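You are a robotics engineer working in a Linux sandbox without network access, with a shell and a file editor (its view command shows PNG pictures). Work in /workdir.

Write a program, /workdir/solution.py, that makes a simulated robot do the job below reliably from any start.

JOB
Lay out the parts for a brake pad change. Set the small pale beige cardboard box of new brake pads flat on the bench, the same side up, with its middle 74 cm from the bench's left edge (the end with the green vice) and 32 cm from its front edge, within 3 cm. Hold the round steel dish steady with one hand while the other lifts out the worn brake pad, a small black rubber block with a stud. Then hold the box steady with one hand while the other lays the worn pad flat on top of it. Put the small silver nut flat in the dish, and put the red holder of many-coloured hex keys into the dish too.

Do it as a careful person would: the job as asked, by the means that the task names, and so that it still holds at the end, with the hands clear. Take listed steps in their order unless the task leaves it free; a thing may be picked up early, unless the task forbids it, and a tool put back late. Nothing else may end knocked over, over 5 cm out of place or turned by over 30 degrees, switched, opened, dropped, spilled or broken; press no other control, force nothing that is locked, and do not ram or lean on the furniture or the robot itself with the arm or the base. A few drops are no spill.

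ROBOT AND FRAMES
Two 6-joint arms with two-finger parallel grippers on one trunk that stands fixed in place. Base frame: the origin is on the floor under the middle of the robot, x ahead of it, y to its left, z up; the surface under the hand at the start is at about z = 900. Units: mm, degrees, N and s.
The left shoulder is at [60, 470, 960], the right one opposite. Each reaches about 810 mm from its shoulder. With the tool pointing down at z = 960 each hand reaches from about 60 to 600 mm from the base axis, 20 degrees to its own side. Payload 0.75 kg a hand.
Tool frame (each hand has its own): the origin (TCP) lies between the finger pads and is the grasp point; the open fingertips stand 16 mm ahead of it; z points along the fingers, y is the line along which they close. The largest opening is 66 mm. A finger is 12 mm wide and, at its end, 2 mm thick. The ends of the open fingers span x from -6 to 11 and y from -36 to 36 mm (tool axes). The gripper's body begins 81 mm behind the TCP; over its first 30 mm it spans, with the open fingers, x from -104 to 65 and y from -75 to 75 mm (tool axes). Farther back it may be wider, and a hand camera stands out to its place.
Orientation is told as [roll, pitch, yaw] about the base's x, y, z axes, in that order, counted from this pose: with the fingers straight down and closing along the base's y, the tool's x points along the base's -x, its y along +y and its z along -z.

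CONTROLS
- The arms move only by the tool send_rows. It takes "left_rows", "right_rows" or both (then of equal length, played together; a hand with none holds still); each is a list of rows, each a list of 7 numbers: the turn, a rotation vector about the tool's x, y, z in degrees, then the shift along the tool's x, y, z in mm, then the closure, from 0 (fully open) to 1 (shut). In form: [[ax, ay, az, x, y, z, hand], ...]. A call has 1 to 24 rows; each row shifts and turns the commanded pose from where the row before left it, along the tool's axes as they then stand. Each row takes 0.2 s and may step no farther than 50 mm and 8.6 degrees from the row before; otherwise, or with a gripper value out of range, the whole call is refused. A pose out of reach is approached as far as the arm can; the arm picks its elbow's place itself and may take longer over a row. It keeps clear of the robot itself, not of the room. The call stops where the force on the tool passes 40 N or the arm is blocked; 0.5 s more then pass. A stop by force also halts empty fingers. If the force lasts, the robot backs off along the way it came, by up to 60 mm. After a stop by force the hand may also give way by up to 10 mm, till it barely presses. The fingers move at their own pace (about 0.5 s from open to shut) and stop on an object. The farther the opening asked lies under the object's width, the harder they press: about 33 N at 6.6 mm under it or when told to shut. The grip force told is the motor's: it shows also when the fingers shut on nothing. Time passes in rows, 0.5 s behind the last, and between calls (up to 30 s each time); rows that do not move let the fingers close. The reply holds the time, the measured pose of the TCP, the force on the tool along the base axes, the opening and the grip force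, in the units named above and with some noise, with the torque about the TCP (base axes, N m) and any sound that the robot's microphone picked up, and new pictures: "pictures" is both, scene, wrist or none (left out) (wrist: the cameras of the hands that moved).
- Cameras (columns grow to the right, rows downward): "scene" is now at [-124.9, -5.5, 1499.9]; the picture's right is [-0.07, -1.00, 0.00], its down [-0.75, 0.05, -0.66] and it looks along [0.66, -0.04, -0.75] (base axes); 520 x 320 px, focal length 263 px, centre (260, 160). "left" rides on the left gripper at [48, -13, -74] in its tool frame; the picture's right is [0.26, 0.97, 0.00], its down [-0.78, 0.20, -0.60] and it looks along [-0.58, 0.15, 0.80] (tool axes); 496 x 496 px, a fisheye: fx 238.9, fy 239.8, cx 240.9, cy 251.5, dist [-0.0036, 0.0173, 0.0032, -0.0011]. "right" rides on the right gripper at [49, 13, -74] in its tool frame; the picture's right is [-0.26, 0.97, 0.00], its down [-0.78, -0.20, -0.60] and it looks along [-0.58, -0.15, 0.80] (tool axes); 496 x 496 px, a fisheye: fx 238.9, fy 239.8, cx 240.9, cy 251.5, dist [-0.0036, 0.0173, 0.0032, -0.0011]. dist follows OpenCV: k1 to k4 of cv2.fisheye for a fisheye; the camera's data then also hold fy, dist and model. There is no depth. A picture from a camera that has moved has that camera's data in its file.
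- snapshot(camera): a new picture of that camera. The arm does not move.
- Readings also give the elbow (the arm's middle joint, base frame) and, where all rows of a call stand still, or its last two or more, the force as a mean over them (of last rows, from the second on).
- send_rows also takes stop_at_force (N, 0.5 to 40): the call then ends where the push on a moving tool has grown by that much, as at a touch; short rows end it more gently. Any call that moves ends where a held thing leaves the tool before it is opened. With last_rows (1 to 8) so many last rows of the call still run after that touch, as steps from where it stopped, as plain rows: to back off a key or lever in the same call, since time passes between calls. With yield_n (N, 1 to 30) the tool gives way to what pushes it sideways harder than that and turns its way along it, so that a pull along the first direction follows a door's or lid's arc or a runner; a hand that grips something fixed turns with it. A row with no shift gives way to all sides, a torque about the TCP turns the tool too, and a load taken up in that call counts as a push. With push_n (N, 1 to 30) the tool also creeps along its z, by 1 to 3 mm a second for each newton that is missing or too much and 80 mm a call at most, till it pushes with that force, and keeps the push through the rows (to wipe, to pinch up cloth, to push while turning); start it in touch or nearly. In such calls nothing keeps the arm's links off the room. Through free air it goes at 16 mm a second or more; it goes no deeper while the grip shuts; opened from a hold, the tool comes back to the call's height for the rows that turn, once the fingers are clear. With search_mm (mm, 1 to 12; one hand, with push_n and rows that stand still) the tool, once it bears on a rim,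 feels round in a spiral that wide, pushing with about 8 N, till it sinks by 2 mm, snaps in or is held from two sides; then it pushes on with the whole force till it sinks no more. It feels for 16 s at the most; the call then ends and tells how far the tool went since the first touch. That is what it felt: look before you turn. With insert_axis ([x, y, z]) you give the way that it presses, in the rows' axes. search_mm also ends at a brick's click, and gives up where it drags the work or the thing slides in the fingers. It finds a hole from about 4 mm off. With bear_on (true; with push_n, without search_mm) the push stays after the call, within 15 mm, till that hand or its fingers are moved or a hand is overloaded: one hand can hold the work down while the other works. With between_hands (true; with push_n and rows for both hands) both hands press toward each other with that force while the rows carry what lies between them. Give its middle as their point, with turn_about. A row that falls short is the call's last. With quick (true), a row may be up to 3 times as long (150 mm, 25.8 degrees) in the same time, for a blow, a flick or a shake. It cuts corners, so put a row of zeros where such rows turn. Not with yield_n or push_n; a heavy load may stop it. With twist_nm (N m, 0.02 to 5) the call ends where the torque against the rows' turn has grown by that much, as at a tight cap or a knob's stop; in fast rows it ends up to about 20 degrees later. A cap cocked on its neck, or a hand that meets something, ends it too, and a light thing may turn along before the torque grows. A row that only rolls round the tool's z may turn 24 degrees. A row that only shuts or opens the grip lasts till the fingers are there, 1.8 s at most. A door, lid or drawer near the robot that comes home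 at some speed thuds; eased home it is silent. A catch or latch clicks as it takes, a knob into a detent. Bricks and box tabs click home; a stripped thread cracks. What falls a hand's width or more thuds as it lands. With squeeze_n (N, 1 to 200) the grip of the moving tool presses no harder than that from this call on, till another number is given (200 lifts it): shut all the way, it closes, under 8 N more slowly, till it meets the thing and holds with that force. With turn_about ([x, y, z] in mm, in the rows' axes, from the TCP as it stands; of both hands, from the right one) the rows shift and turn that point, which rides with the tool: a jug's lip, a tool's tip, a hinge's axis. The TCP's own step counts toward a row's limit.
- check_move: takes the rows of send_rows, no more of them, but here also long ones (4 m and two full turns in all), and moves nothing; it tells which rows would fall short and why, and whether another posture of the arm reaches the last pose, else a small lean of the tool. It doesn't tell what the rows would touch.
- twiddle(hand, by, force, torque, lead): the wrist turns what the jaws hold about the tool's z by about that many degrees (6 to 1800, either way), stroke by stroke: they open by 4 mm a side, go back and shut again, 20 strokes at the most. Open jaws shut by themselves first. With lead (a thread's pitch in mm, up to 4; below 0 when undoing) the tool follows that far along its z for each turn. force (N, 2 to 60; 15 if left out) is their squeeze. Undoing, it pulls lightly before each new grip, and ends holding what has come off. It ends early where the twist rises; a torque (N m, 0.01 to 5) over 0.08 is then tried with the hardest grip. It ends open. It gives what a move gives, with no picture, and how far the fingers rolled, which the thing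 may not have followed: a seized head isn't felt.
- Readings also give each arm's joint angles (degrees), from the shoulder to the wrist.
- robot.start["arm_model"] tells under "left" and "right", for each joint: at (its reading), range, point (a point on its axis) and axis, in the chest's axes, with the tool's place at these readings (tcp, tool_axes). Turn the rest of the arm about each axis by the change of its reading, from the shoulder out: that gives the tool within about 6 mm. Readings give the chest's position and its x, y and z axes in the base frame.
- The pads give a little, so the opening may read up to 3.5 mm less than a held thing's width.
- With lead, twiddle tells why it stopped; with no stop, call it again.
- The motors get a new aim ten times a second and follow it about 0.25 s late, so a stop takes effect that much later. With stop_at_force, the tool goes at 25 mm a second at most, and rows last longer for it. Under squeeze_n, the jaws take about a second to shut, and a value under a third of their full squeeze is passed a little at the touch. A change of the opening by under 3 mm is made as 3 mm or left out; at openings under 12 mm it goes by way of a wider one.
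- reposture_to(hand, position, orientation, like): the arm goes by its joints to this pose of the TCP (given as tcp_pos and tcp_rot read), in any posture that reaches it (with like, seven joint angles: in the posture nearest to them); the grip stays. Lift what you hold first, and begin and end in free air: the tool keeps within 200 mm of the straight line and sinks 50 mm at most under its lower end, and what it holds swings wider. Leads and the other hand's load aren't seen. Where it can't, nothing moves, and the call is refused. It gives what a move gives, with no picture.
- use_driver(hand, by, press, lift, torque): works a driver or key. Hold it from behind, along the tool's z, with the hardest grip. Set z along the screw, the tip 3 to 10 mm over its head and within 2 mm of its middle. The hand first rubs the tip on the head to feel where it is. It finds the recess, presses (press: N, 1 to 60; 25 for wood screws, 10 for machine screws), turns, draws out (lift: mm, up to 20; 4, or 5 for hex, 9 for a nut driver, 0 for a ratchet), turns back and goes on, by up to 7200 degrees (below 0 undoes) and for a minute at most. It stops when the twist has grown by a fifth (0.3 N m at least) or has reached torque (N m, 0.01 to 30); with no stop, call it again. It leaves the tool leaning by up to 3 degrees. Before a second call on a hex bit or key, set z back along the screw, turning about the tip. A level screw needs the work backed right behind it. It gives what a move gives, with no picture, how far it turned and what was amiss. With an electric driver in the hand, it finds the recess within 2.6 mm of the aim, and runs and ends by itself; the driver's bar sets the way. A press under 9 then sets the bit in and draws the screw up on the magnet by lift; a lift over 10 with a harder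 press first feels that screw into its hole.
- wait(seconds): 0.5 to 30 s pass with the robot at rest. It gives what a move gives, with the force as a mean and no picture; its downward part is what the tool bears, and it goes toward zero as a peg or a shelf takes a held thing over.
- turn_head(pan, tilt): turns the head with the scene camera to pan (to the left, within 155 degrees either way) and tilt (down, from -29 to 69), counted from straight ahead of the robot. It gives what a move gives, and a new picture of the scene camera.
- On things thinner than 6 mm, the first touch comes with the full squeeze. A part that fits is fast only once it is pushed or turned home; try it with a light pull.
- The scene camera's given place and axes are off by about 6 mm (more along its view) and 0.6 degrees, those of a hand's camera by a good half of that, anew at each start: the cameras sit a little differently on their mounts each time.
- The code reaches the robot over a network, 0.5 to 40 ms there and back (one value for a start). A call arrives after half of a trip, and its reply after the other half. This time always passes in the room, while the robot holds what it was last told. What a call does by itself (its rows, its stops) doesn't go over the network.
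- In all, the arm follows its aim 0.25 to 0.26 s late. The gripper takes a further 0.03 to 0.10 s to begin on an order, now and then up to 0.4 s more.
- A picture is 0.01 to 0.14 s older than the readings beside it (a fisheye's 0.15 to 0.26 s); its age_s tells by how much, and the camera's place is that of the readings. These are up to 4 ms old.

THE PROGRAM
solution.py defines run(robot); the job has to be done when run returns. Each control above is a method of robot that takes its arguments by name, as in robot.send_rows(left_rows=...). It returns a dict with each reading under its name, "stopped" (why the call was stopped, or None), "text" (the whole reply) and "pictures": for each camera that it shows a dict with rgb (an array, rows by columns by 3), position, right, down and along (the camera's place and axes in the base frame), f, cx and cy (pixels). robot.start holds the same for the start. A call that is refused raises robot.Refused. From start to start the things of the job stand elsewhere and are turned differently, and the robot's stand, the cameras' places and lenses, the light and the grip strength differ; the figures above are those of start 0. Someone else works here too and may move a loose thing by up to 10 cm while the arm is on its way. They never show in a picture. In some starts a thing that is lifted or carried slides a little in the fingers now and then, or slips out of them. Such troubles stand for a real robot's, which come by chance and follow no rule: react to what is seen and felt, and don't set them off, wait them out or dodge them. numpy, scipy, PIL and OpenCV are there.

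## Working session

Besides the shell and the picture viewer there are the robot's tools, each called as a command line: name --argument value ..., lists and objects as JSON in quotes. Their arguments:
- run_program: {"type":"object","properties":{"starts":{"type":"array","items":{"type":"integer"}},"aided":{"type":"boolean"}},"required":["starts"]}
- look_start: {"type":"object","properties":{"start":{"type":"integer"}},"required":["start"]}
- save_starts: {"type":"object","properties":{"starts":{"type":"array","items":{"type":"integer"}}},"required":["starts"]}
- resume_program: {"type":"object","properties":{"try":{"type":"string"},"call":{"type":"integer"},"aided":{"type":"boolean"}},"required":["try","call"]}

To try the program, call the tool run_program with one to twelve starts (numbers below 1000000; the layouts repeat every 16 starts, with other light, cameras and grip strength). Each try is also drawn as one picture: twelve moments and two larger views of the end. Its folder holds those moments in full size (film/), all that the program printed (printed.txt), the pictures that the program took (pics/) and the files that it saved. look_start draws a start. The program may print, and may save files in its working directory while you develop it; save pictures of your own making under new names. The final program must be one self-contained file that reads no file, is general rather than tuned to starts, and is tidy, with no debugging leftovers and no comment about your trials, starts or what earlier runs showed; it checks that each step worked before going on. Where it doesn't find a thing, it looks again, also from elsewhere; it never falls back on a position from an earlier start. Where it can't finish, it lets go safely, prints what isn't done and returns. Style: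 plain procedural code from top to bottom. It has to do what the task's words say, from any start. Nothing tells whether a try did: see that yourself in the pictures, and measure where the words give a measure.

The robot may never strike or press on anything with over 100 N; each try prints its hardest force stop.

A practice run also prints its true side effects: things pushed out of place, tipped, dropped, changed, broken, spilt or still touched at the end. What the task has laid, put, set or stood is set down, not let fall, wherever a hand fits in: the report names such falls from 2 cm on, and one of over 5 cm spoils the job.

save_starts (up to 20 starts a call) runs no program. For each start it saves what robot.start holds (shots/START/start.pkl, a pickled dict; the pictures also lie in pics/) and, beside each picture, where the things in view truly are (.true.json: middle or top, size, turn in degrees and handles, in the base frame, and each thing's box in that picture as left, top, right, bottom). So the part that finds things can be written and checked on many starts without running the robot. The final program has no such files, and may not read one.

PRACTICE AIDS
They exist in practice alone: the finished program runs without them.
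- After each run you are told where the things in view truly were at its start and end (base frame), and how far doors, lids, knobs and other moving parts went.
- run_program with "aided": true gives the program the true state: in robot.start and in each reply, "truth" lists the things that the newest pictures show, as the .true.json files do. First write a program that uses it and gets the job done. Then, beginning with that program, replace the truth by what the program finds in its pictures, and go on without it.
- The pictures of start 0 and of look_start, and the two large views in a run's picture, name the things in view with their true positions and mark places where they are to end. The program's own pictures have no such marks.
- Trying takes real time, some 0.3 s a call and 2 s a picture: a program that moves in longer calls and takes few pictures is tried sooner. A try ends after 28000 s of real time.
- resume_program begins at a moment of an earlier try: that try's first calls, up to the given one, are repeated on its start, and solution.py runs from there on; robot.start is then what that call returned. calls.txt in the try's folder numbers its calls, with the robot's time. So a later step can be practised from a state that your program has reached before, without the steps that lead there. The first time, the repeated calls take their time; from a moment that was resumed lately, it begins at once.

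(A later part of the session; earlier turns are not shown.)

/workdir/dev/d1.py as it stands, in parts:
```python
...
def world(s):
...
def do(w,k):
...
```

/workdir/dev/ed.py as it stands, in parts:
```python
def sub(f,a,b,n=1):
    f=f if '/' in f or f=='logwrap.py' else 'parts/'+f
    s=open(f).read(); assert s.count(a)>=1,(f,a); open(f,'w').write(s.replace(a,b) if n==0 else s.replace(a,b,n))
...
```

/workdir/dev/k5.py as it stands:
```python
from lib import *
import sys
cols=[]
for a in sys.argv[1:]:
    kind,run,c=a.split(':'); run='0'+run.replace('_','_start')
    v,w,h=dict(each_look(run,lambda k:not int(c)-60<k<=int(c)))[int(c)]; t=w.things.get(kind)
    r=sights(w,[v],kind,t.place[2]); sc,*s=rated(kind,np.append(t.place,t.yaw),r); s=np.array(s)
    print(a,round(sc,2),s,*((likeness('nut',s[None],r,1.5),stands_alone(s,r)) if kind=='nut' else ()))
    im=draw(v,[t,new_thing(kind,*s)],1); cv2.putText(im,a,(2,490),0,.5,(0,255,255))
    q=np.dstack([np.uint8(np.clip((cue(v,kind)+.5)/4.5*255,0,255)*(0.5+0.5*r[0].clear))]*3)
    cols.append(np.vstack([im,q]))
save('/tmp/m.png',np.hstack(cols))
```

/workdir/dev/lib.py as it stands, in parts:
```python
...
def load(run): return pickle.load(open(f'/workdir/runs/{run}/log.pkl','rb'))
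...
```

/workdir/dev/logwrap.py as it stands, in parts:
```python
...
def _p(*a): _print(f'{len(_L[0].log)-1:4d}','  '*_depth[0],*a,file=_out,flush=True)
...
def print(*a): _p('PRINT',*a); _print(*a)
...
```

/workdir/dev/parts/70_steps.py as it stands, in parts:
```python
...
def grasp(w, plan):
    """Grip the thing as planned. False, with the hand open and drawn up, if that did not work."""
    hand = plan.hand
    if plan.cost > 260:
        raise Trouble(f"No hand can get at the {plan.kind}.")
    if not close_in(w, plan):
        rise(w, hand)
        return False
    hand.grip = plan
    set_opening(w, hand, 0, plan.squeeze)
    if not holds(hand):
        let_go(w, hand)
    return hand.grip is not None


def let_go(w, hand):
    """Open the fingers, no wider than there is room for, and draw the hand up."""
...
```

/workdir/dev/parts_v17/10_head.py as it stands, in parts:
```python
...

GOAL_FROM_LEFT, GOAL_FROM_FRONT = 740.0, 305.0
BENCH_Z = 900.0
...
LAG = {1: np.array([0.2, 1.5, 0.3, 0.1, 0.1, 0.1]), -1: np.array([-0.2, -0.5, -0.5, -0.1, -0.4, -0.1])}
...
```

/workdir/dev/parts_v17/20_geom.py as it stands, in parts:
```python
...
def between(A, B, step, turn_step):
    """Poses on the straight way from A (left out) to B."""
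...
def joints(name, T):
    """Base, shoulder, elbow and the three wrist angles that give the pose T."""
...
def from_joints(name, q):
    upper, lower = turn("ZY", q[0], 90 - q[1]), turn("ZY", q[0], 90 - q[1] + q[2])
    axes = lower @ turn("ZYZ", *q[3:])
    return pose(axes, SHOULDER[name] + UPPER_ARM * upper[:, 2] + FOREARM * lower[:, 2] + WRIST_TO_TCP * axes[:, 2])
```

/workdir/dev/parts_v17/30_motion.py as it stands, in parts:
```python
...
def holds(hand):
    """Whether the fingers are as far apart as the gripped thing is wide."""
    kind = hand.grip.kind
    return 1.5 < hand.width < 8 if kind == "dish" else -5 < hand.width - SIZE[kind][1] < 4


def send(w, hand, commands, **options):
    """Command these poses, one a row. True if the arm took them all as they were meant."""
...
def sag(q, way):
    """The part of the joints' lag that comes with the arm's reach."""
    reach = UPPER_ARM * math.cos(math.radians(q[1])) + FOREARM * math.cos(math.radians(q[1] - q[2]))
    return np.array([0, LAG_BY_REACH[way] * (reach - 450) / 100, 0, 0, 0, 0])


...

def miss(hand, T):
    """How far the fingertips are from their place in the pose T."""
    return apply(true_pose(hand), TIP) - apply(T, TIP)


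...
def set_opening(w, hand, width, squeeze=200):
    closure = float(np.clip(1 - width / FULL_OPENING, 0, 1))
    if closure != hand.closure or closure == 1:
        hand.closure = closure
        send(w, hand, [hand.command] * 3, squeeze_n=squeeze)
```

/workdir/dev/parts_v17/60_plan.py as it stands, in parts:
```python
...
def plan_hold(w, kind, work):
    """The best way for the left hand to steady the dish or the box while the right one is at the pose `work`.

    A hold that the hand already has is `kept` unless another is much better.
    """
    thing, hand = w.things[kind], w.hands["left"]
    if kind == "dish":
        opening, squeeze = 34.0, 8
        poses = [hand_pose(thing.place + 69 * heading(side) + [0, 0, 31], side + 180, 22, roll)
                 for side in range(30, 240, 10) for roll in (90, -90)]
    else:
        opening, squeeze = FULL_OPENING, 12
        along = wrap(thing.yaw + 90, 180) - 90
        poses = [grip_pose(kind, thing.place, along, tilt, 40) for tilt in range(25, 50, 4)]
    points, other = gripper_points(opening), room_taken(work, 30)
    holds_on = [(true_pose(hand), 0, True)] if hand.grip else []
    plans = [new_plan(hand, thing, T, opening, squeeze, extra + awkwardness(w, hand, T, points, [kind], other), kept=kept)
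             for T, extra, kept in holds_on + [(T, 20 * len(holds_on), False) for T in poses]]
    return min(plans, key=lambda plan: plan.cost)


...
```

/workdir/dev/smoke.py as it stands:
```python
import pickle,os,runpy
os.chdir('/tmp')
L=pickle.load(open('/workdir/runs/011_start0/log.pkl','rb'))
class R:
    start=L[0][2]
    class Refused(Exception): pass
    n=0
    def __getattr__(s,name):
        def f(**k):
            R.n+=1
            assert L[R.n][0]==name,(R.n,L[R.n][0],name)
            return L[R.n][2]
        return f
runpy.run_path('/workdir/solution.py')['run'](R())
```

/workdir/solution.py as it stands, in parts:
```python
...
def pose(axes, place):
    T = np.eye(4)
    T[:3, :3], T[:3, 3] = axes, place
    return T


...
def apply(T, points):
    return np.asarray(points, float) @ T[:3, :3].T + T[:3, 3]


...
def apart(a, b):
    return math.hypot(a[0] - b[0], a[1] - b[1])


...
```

```bash
cd /workdir/dev; cat > m3.py <<'EOF'
from lib import *
import sys
L=load(sys.argv[1]); h=sys.argv[4]
for i in range(int(sys.argv[2]),int(sys.argv[3])+1):
    n,kw,r=L[i]
    t={x['name']:x for x in r.get('truth',[])} if r.get('pictures') else {}
    print(i,n,[k for k in kw if 'rows' in k],r.get(h+'_tcp_pos'),r.get(h+'_tcp_rot'),r.get(h+'_contact_force'),r.get(h+'_width'),{k[:9]:(v['centre'],v.get('foot_top_z')) for k,v in t.items() if k in ('brake pad box','steel parts dish')})
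EOF
python3 m3.py 017_start22 93 114 left; python3 m3.py 017_start19 86 100 left;python3 k5.py box:17_22:105 box:17_19:97 box:17_33:112
```

```text
93 wait [] [552.8, 101.2, 963.7] [0.5, -38.0, -80.4] [-10.9, 4.4, 0.5] 65.8 {}
94 snapshot [] None None None None {'brake pad': ([561.0, 53.0, 916.0], [900.0, 932.0]), 'steel par': ([418.0, -22.0, 921.0], [900.0, 942.0])}
95 send_rows ['left_rows'] [554.1, 101.4, 939.0] [0.3, -38.4, -80.0] [2.8, -1.9, 5.2] 65.8 {}
96 send_rows ['left_rows'] [551.7, 102.6, 930.6] [0.0, -38.4, -80.1] [21.9, -12.0, -0.8] 65.8 {}
97 send_rows ['left_rows'] [553.3, 102.6, 934.5] [0.2, -38.6, -79.8] [7.6, -4.2, -6.0] 65.8 {}
98 send_rows ['left_rows'] [554.6, 101.6, 936.5] [1.0, -38.8, -80.1] [14.8, -6.5, -3.1] 65.8 {}
99 send_rows ['left_rows'] [554.3, 101.5, 936.9] [1.5, -38.7, -80.8] [8.6, -3.8, -0.2] 49.0 {}
100 send_rows ['right_rows'] [554.4, 101.3, 937.7] [1.6, -38.8, -80.8] [8.9, -4.7, 0.5] 49.0 {}
101 send_rows ['right_rows'] [554.3, 101.1, 938.4] [1.7, -38.8, -80.9] [5.4, -1.9, -0.4] 49.0 {}
102 send_rows ['right_rows'] [554.4, 101.0, 939.1] [1.7, -38.9, -80.9] [5.2, -2.9, -4.6] 49.0 {}
103 send_rows ['right_rows'] [554.2, 100.9, 940.1] [1.8, -38.9, -81.0] [5.5, -3.3, -3.6] 49.0 {}
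104 wait [] [554.2, 100.9, 940.4] [1.8, -38.9, -81.0] [6.4, -5.3, -3.2] 49.0 {}
105 snapshot [] None None None None {'brake pad': ([561.0, 52.0, 920.0], [904.0, 937.0]), 'steel par': ([418.0, -22.0, 921.0], [900.0, 942.0])}
106 send_rows ['right_rows'] [554.3, 100.8, 941.4] [1.9, -39.0, -81.1] [6.2, -4.2, -3.2] 49.0 {}
107 send_rows ['right_rows'] [554.3, 100.7, 941.7] [2.0, -39.0, -81.1] [5.2, -2.4, -2.7] 49.0 {}
108 send_rows ['right_rows'] [554.5, 101.6, 942.2] [2.0, -39.0, -81.0] [4.3, -2.5, -5.0] 49.0 {}
109 send_rows ['right_rows'] [554.5, 101.6, 942.5] [2.0, -39.0, -81.1] [4.8, -1.9, -2.5] 49.0 {}
110 send_rows ['right_rows'] [554.4, 101.1, 942.9] [2.0, -39.0, -81.1] [4.6, -2.5, -2.5] 49.0 {}
111 send_rows ['left_rows'] [554.0, 100.6, 943.2] [2.0, -39.3, -81.3] [5.4, -2.8, -2.8] 66.1 {}
112 send_rows ['left_rows'] [554.0, 100.0, 996.5] [1.5, -39.2, -81.0] [12.4, -6.1, -1.7] 66.1 {}
113 send_rows ['right_rows'] [553.5, 99.9, 997.3] [1.5, -39.2, -81.0] [12.1, -6.5, -2.5] 66.1 {}
114 wait [] [553.5, 99.9, 997.7] [1.6, -39.2, -81.0] [12.9, -6.3, -1.6] 66.1 {}
86 wait [] [551.7, 101.3, 1000.9] [-5.2, -33.6, -73.0] [24.3, -12.7, 2.1] 66.1 {}
87 snapshot [] None None None None {'brake pad': ([558.0, 50.0, 916.0], [900.0, 932.0]), 'steel par': ([415.0, -20.0, 921.0], [900.0, 942.0])}
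88 send_rows ['left_rows'] [551.8, 103.3, 967.9] [-7.3, -38.6, -72.6] [25.4, -13.9, 1.7] 66.1 {}
89 wait [] [551.8, 103.4, 968.1] [-7.3, -38.6, -72.6] [24.9, -12.4, 1.5] 66.1 {}
90 snapshot [] None None None None {'brake pad': ([558.0, 50.0, 916.0], [900.0, 932.0]), 'steel par': ([415.0, -20.0, 921.0], [900.0, 942.0])}
91 send_rows ['left_rows'] [552.9, 103.9, 935.4] [-7.8, -39.3, -71.9] [3.0, -2.1, 5.7] 66.1 {}
92 send_rows ['left_rows'] [556.0, 102.7, 936.7] [-7.9, -39.6, -71.2] [0.5, -0.2, 2.9] 66.1 {}
93 send_rows ['left_rows'] [554.0, 104.1, 938.9] [-7.4, -39.5, -72.0] [24.1, -12.3, -1.4] 66.1 {}
94 send_rows ['left_rows'] [553.5, 104.8, 938.3] [-7.2, -39.4, -72.1] [15.0, -7.4, -0.5] 49.3 {}
95 send_rows ['right_rows'] [553.4, 104.9, 939.9] [-7.1, -39.4, -72.3] [4.3, -3.8, 0.7] 49.3 {}
96 wait [] [553.4, 104.9, 940.2] [-7.0, -39.4, -72.3] [5.6, -3.8, -5.4] 49.3 {}
97 snapshot [] None None None None {'brake pad': ([558.0, 50.0, 918.0], [902.0, 934.0]), 'steel par': ([415.0, -20.0, 921.0], [900.0, 942.0])}
98 send_rows ['right_rows'] [553.3, 105.0, 941.8] [-7.0, -39.6, -72.3] [19.1, -8.7, -0.1] 49.3 {}
99 send_rows ['right_rows'] [553.2, 105.0, 942.0] [-7.0, -39.6, -72.3] [16.5, -8.3, -1.9] 49.3 {}
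100 send_rows ['right_rows'] [553.1, 105.1, 942.1] [-7.0, -39.6, -72.3] [15.5, -7.1, -1.9] 49.3 {}
box:17_22:105 0.64 [558.75  57.36 900.   102.35]
box:17_19:97 0.66 [560.81  51.52 900.   100.17]
box:17_33:112 0.79 [556.82  69.3  900.   106.88]
```

View /tmp/m.png

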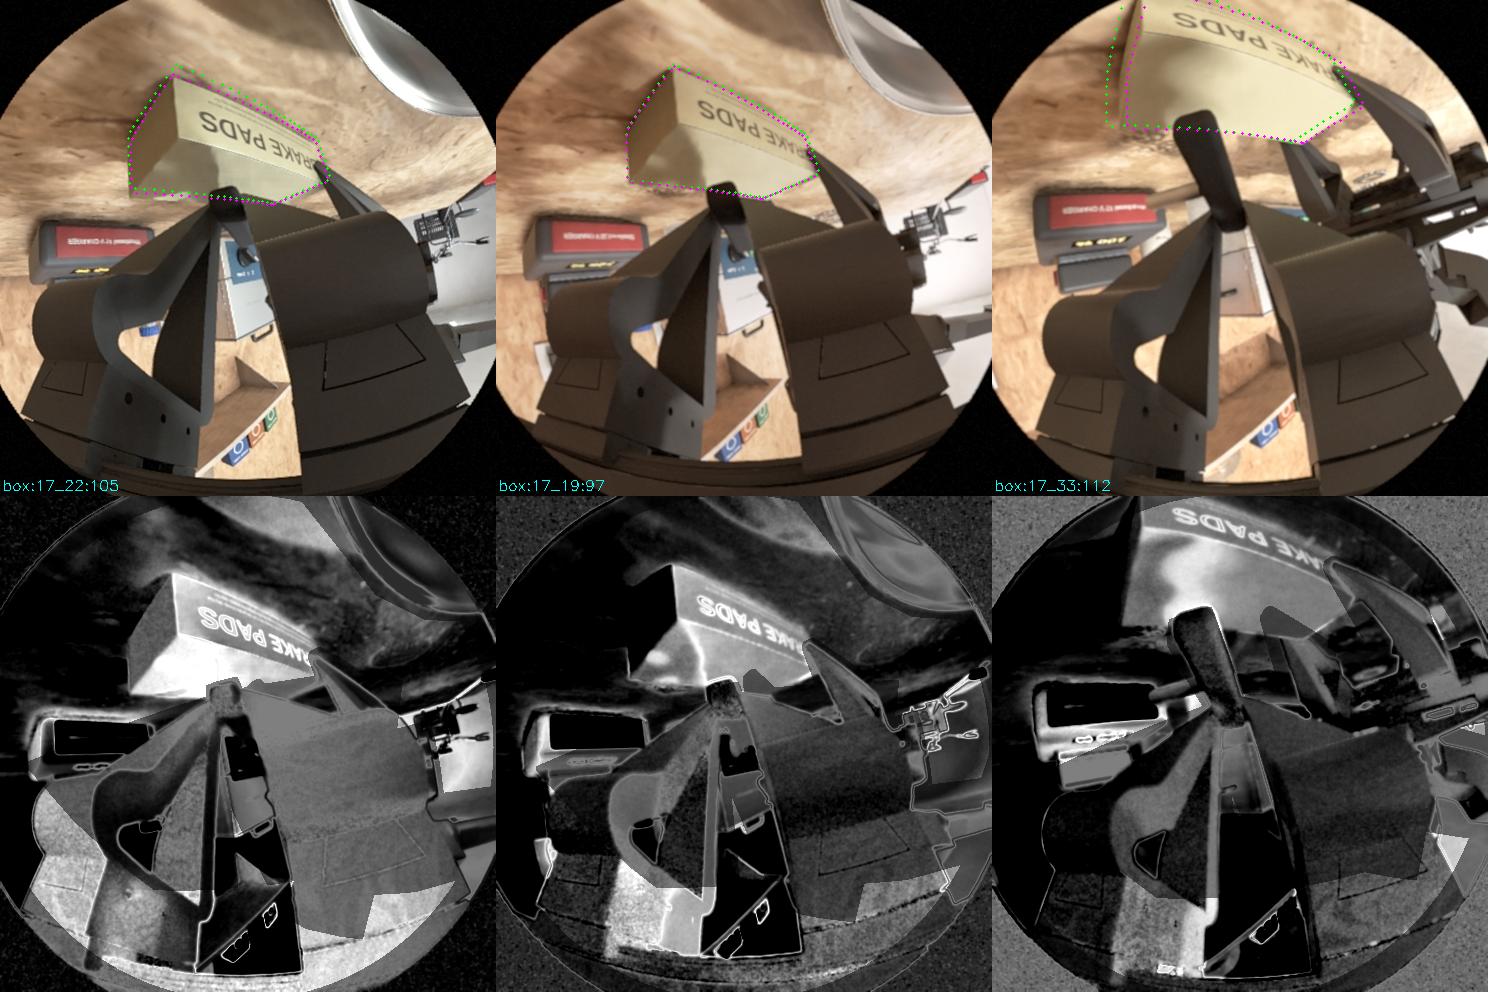

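```bash
cd /workdir/dev; cat > m4.py <<'EOF'
from lib import *
import sys
for d in sorted(glob.glob('/workdir/runs/'+sys.argv[1]+'*')):
    L=load(os.path.basename(d)); out=[]; on=None
    for i,(n,kw,r) in enumerate(L):
        wd=r.get('left_width')
        t={x['name']:x for x in r.get('truth',[])} if r.get('pictures') else {}
        if wd is not None:
            held=1.5<wd<8
            if held and on is None: on=(i,np.array(r['left_tcp_pos']),np.array(last['left_tcp_pos'])); tr=[]
            if not held and on is not None:
                out.append('calls %d-%d close %s creep %s %s'%(on[0],i,on[1]-on[2],np.array(last['left_tcp_pos'])-on[1],tr[-1:])); on=None
            last=r
        if on and 'steel parts dish' in t: q=t['steel parts dish']; tr.append((q['centre'],q['yaw'],q['tilt'],q['foot_top_z']))
    print(d[14:],*out)
EOF
python3 m4.py 017
```

```text
017_start17 calls 61-77 close [-0.6  0.1 -2. ] creep [ 0.6 -0.1  0. ] [([420.0, -19.0, 923.0], -90.0, 2, [899.0, 947.0])]
017_start19 calls 60-82 close [ 0.3 -0.1 -3.7] creep [-0.2 -0.2 -0.2] [([415.0, -20.0, 922.0], -94.0, 1, [899.0, 945.0])]
017_start21 calls 59-77 close [-1.1 -0.9 -1.3] creep [ 0.2 -0.8 -0.4] [([413.0, -19.0, 922.0], -96.0, 2, [898.0, 946.0])]
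017_start22 calls 64-85 close [-0.5  0.4 -2. ] creep [ 0.5 -0.2 -1. ] [([417.0, -21.0, 922.0], -92.0, 2, [899.0, 946.0])]
017_start23 calls 62-79 close [-0.3  0.7 -2.2] creep [ 0.2  0.1 -0.5] [([422.0, -20.0, 922.0], -89.0, 2, [899.0, 946.0])]
017_start24 calls 62-83 close [-0.3  1.1  0. ] creep [1.1 1.3 3.3] [([416.0, -118.0, 922.0], -94.0, 2, [899.0, 946.0])]
017_start25 calls 62-76 close [-0.3 -2.3  1. ] creep [ 2.1  0.6 -1.1] [([419.0, -19.0, 921.0], -92.0, 0, [900.0, 942.0])]
017_start26 calls 66-86 close [ 0.1  0.4 -2.1] creep [ 1.1  0.1 -0.7] [([418.0, -18.0, 922.0], -92.0, 2, [899.0, 946.0])]
017_start31 calls 64-82 close [-0.5  0.8 -1.6] creep [ 1.   0.  -0.6] [([415.0, -19.0, 923.0], -95.0, 2, [898.0, 947.0])] calls 92-113 close [0.8 0.8 1.5] creep [-1.5 -1.5  7.1] [([412.0, -20.0, 923.0], -97.0, 3, [896.0, 950.0])]
017_start32 calls 61-75 close [-0.5 -0.5 -3.8] creep [ 0.8 -0.3 -0.5] [([416.0, -19.0, 922.0], -94.0, 2, [898.0, 947.0])]
017_start33 calls 59-67 close [-0.1  1.6 -3.4] creep [ 1.2 -0.4 -0.3] [([420.0, -21.0, 921.0], -91.0, 0, [900.0, 942.0])] calls 77-97 close [-0.3 -0.9  0.6] creep [0.  1.2 4.1] [([424.0, -23.0, 922.0], -87.0, 1, [899.0, 945.0])]
017_start34 calls 58-74 close [ 0.2  0.2 -4.9] creep [-0.2 -0.1  0.1] [([418.0, -20.0, 923.0], -92.0, 2, [899.0, 947.0])]
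```

```bash
cd /workdir/dev; export OMP_NUM_THREADS=1 OPENBLAS_NUM_THREADS=1; cat > /tmp/e.py <<'EOF'
from ed import *
sub('60_plan.py','side + 180, 22, roll)','side + 180, 25, roll)')
sub('10_head.py','740.0, 305.0','740.0, 302.0')
sub('30_motion.py','''def miss(hand, T):''','''def relax(w, hand):
    """Take the lead off the joints, so that the arm stays where it is and does not creep on."""
    q = joints(hand.name, hand.reading)
    lag = np.mean([hand.lag[way] + sag(q, way) for way in LAG], axis=0)
    send(w, hand, between(hand.command, from_joints(hand.name, q + lag), 45, 8))


def miss(hand, T):''')
sub('70_steps.py','''    set_opening(w, hand, 0, plan.squeeze)
    if not holds(hand):
        let_go(w, hand)
    return hand.grip is not None
''','''    set_opening(w, hand, 0, plan.squeeze)
    if not holds(hand):
        let_go(w, hand)
        return False
    relax(w, hand)
    return True
''')
EOF
PYTHONPATH=. python3 /tmp/e.py; python3 - <<'EOF'
import json,glob
for n in range(16):
    f=sorted(glob.glob('/workdir/shots/%d/pics/*scene.true.json'%n))[0]
    d=json.load(open(f))
    print(n,{t['name'][:7]:t['centre'][:2] for t in (d if isinstance(d,list) else d.get('things',d)) if t['name'] in('brake pad box','nut','hex key set')})
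EOF
cat d1.py
```

```text
0 {'brake p': [390.0, 223.0], 'nut': [504.0, 166.0], 'hex key': [502.0, -220.0]}
1 {'brake p': [407.0, 255.0], 'nut': [279.0, 145.0], 'hex key': [496.0, -186.0]}
2 {'brake p': [416.0, 183.0], 'nut': [318.0, 112.0], 'hex key': [502.0, -174.0]}
3 {'brake p': [433.0, 306.0], 'nut': [294.0, 96.0], 'hex key': [510.0, -130.0]}
4 {'brake p': [486.0, 219.0], 'nut': [312.0, 210.0], 'hex key': [510.0, -174.0]}
5 {'brake p': [470.0, 136.0], 'nut': [274.0, 102.0], 'hex key': [496.0, -220.0]}
6 {'brake p': [414.0, 165.0], 'nut': [311.0, 150.0], 'hex key': [495.0, -208.0]}
7 {'brake p': [418.0, 176.0], 'nut': [368.0, 80.0], 'hex key': [511.0, -218.0]}
8 {'brake p': [482.0, 218.0], 'nut': [382.0, 19.0], 'hex key': [543.0, -199.0]}
9 {'brake p': [411.0, 129.0], 'nut': [337.0, 190.0], 'hex key': [501.0, -251.0]}
10 {'brake p': [400.0, 173.0], 'nut': [458.0, 145.0], 'hex key': [508.0, -210.0]}
11 {'brake p': [486.0, 216.0], 'nut': [340.0, 190.0], 'hex key': [510.0, -130.0]}
12 {'brake p': [424.0, 170.0], 'nut': [487.0, 228.0], 'hex key': [502.0, -175.0]}
13 {'brake p': [432.0, 218.0], 'nut': [394.0, 80.0], 'hex key': [510.0, -130.0]}
14 {'brake p': [480.0, 192.0], 'nut': [429.0, 144.0], 'hex key': [510.0, -80.0]}
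15 {'brake p': [380.0, 213.0], 'nut': [512.0, 148.0], 'hex key': [510.0, -130.0]}
from lib import *
import json,time,sys
NAME={'box':'brake pad box','dish':'steel parts dish','pad':'worn brake block','nut':'nut','keys':'hex key set'}
def world(s):
    T={}
    for q in (s,s+16):
      for c in ('scene','left','right'):
        for t in json.load(open(f'../shots/{q}/pics/000_{c}.true.json'))['things']: T[t['name']]=t
    w=SimpleNamespace(hands={n:SimpleNamespace(name=n,grip=None,load=None,off_axes=np.eye(3),off_place=np.zeros(3)) for n in SIDE},things={},inward=np.array([1.,0,0]),front=250)
    d=T[NAME['dish']]['centre']
    for k in ('box','dish','nut','keys'): t=T[NAME[k]]; w.things[k]=new_thing(k,*t['centre'][:2],900.,0 if k in ROUND else t['yaw'])
    w.things['pad']=new_thing('pad',*d[:2],914.,-90); w.goal=np.array([555,60,900.])
    return w
def tip(h,T):
    z=T[:3,2]; return 'az%.0f t%.0f s%.0f'%(math.degrees(math.atan2(z[1],z[0])),math.degrees(math.acos(-z[2])),stretch(h.name,T))
def put(h,p,T): h.grip=p; h.reading=T; h.width=SIZE[p.kind][1] if p.kind!='dish' else 4
def legs(w,h,T):
    L=low_legs(w,h,T,0); h.reading=L[-1][-1]
    return ' '.join('%dx%d'%(len(l),round(apply(l[0],h.load.body)[:,2].min()-900)) for l in L)
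def gap(A,oa,B,ob): return cKDTree(apply(A,gripper_points(oa))).query(apply(B,gripper_points(ob)))[0].min()
def do(w,k):
    out=[]; p=plan_grip(w,k); G=w.things[k].pose@p.grip; h=p.hand; L=w.hands['left']
    out.append('| %s %s %.0f o%d/%d %s c%.0f'%(k,h.name[0],p.cost,p.offset,p.opening,tip(h,G),clearance(w,apply(G,gripper_points(p.opening)),[k])))
    if p.helper:
        H=w.things['dish'].pose@p.helper.grip; put(L,p.helper,H); out.append('hold %.0f %s tw%.0f gap %.0f'%(p.helper.cost,tip(L,H),joints('left',H)[5],gap(H,34,G,p.opening)))
    w.things.pop(k); put(h,p,G); h.load=p
    if k=='pad':
        W=waiting_pose(w,h); out.append('wait %s %s'%(apply(W,TIP)[:2].round(),legs(w,h,W))); L.grip=None
        q=plan_hold(w,'box',set_down_pose(w,p)); H=w.things['box'].pose@q.grip; put(L,q,H); out.append('hold %.0f %s'%(q.cost,tip(L,H)))
    c,T=plan_set_down(w,p,targets(w,k)); out.append('> %.0f %s [%s]'%(c,tip(h,T),legs(w,h,T)))
    if k=='pad': out.append('gap %.0f'%gap(H,50,T,28))
    Q=T@np.linalg.inv(p.grip); w.things[k]=new_thing(k,*Q[:2,3],ground(w,Q[:3,3]),bearing([0,0],Q[:2,0]))
    for x in w.hands.values(): x.grip=x.load=None
    return ' '.join(out)
if __name__=='__main__':
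  for s in range(16):
    w=world(s); t0=time.time()
    print(s,*[do(w,k) for k in STEPS],round(time.time()-t0),flush=True)
```

```bash
cd /workdir/dev; export OMP_NUM_THREADS=1 OPENBLAS_NUM_THREADS=1; cat > faults.py <<'EOF'

# practice only: the wrapper opens the fingers once, to test the program's recovery
def _r(w,m): return apart(m,w.things['dish'].place)
def _b(w,m): return apart(m,w.things['box'].place)
_FAULTS={(390,223):('pad',lambda w,m:m[2]>950),
 (407,255):('pad',lambda w,m:_r(w,m)>110 and m[2]<932),
 (416,183):('pad',lambda w,m:_b(w,m)<30),
 (433,306):('pad',lambda w,m:w.hands['left'].grip and w.hands['left'].grip.kind=='box' and _b(w,m)<85),
 (486,219):('nut',lambda w,m:m[2]>950),
 (470,136):('nut',lambda w,m:_r(w,m)<45),
 (414,165):('keys',lambda w,m:_r(w,m)<62),
 (418,176):('box',lambda w,m:apart(m,w.goal)<110),
 (411,129):('pad',lambda w,m:_r(w,m)>66),
 (400,173):('nut',lambda w,m:_r(w,m)<76),
 (486,216):('keys',lambda w,m:_r(w,m)<20),
 (424,170):('keys',lambda w,m:_r(w,m)<90),
 (432,218):('pad',lambda w,m:_r(w,m)>45),
 (380,213):('pad',lambda w,m:w.hands['left'].grip and w.hands['left'].grip.kind=='box' and _b(w,m)<55)}
_armed=[None]; _send=send
def send(w,hand,commands,**o):
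    if _armed[0] is None:
        c=[t['centre'] for t in w.robot.start['truth'] if t['name']=='brake pad box'][0]
        _armed[0]=_FAULTS.get((round(c[0]),round(c[1])),False)
    if _armed[0] and hand.load and hand.load.kind==_armed[0][0] and not o:
        for i,c in enumerate(commands):
            mid=apply(pose(c[:3,:3]@hand.off_axes,c[:3,3]+hand.off_place),hand.load.body).mean(0)
            if _armed[0][1](w,mid):
                _armed[0]=False
                if i: _send(w,hand,commands[:i])
                _p('PRINT injected drop at',mid)
                w.robot.send_rows(**{hand.name+'_rows':[[0.0]*6+[max(0.0,1-(hand.width+9)/66)]]*2})
                w.robot.send_rows(**{hand.name+'_rows':[[0.0]*6+[1.0]]*2})
                commands=commands[i:]; break
    return _send(w,hand,commands,**o)
EOF
cat > build.sh <<'EOF'
cd /workdir/dev; if [ "$1" = final ]; then cat parts/*.py > ../solution.py; elif [ "$1" = faults ]; then cat parts/*.py logwrap.py faults.py > ../solution.py; else cat parts/*.py logwrap.py > ../solution.py; fi; python3 -m py_compile ../solution.py && wc -l ../solution.py
EOF
sh build.sh; python3 smoke.py | tail -1;  sh build.sh faults; python3 - <<'EOF'
from d1 import *
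for s in (0,3,8,14):
    w=world(s); print(s,*[do(w,k) for k in ('box','pad')],flush=True)
EOF
```

```text
1512 ../solution.py
CRASH AssertionError((37, 'wait', 'send_rows'))
1546 ../solution.py
0 | box l 4 o0/66 az-90 t40 s369 c82 > 1 az-80 t40 s560 [9x18 10x26 4x18] | pad r 41 o14/30 az90 t32 s505 c3 hold 8 az-90 t25 s518 tw-35 gap 26 wait [ 496. -116.] 11x58 hold 1 az-80 t41 s533 > 14 az60 t44 s577 [15x50] gap 43
3 | box l 4 o0/66 az-90 t40 s393 c100 > 1 az-80 t40 s560 [24x18] | pad r 41 o14/30 az90 t32 s505 c3 hold 8 az-90 t25 s518 tw-35 gap 26 wait [ 411. -151.] 11x58 hold 1 az-80 t41 s533 > 14 az60 t44 s577 [21x58] gap 43
8 | box l 4 o0/66 az-90 t40 s454 c100 > 1 az-80 t40 s560 [16x18] | pad r 46 o14/30 az90 t32 s447 c3 hold 13 az-80 t25 s572 tw-59 gap 23 wait [ 471. -235.] 11x58 hold 1 az-80 t37 s542 > 13 az65 t48 s570 [25x58] gap 45
14 | box l 4 o0/66 az-90 t40 s460 c37 > 1 az-80 t40 s560 [4x18 6x54 6x18] | pad r 41 o14/30 az90 t32 s538 c3 hold 8 az-90 t25 s488 tw-28 gap 26 wait [ 411. -101.] 11x58 hold 1 az-80 t37 s542 > 13 az65 t48 s570 [18x58] gap 45
```

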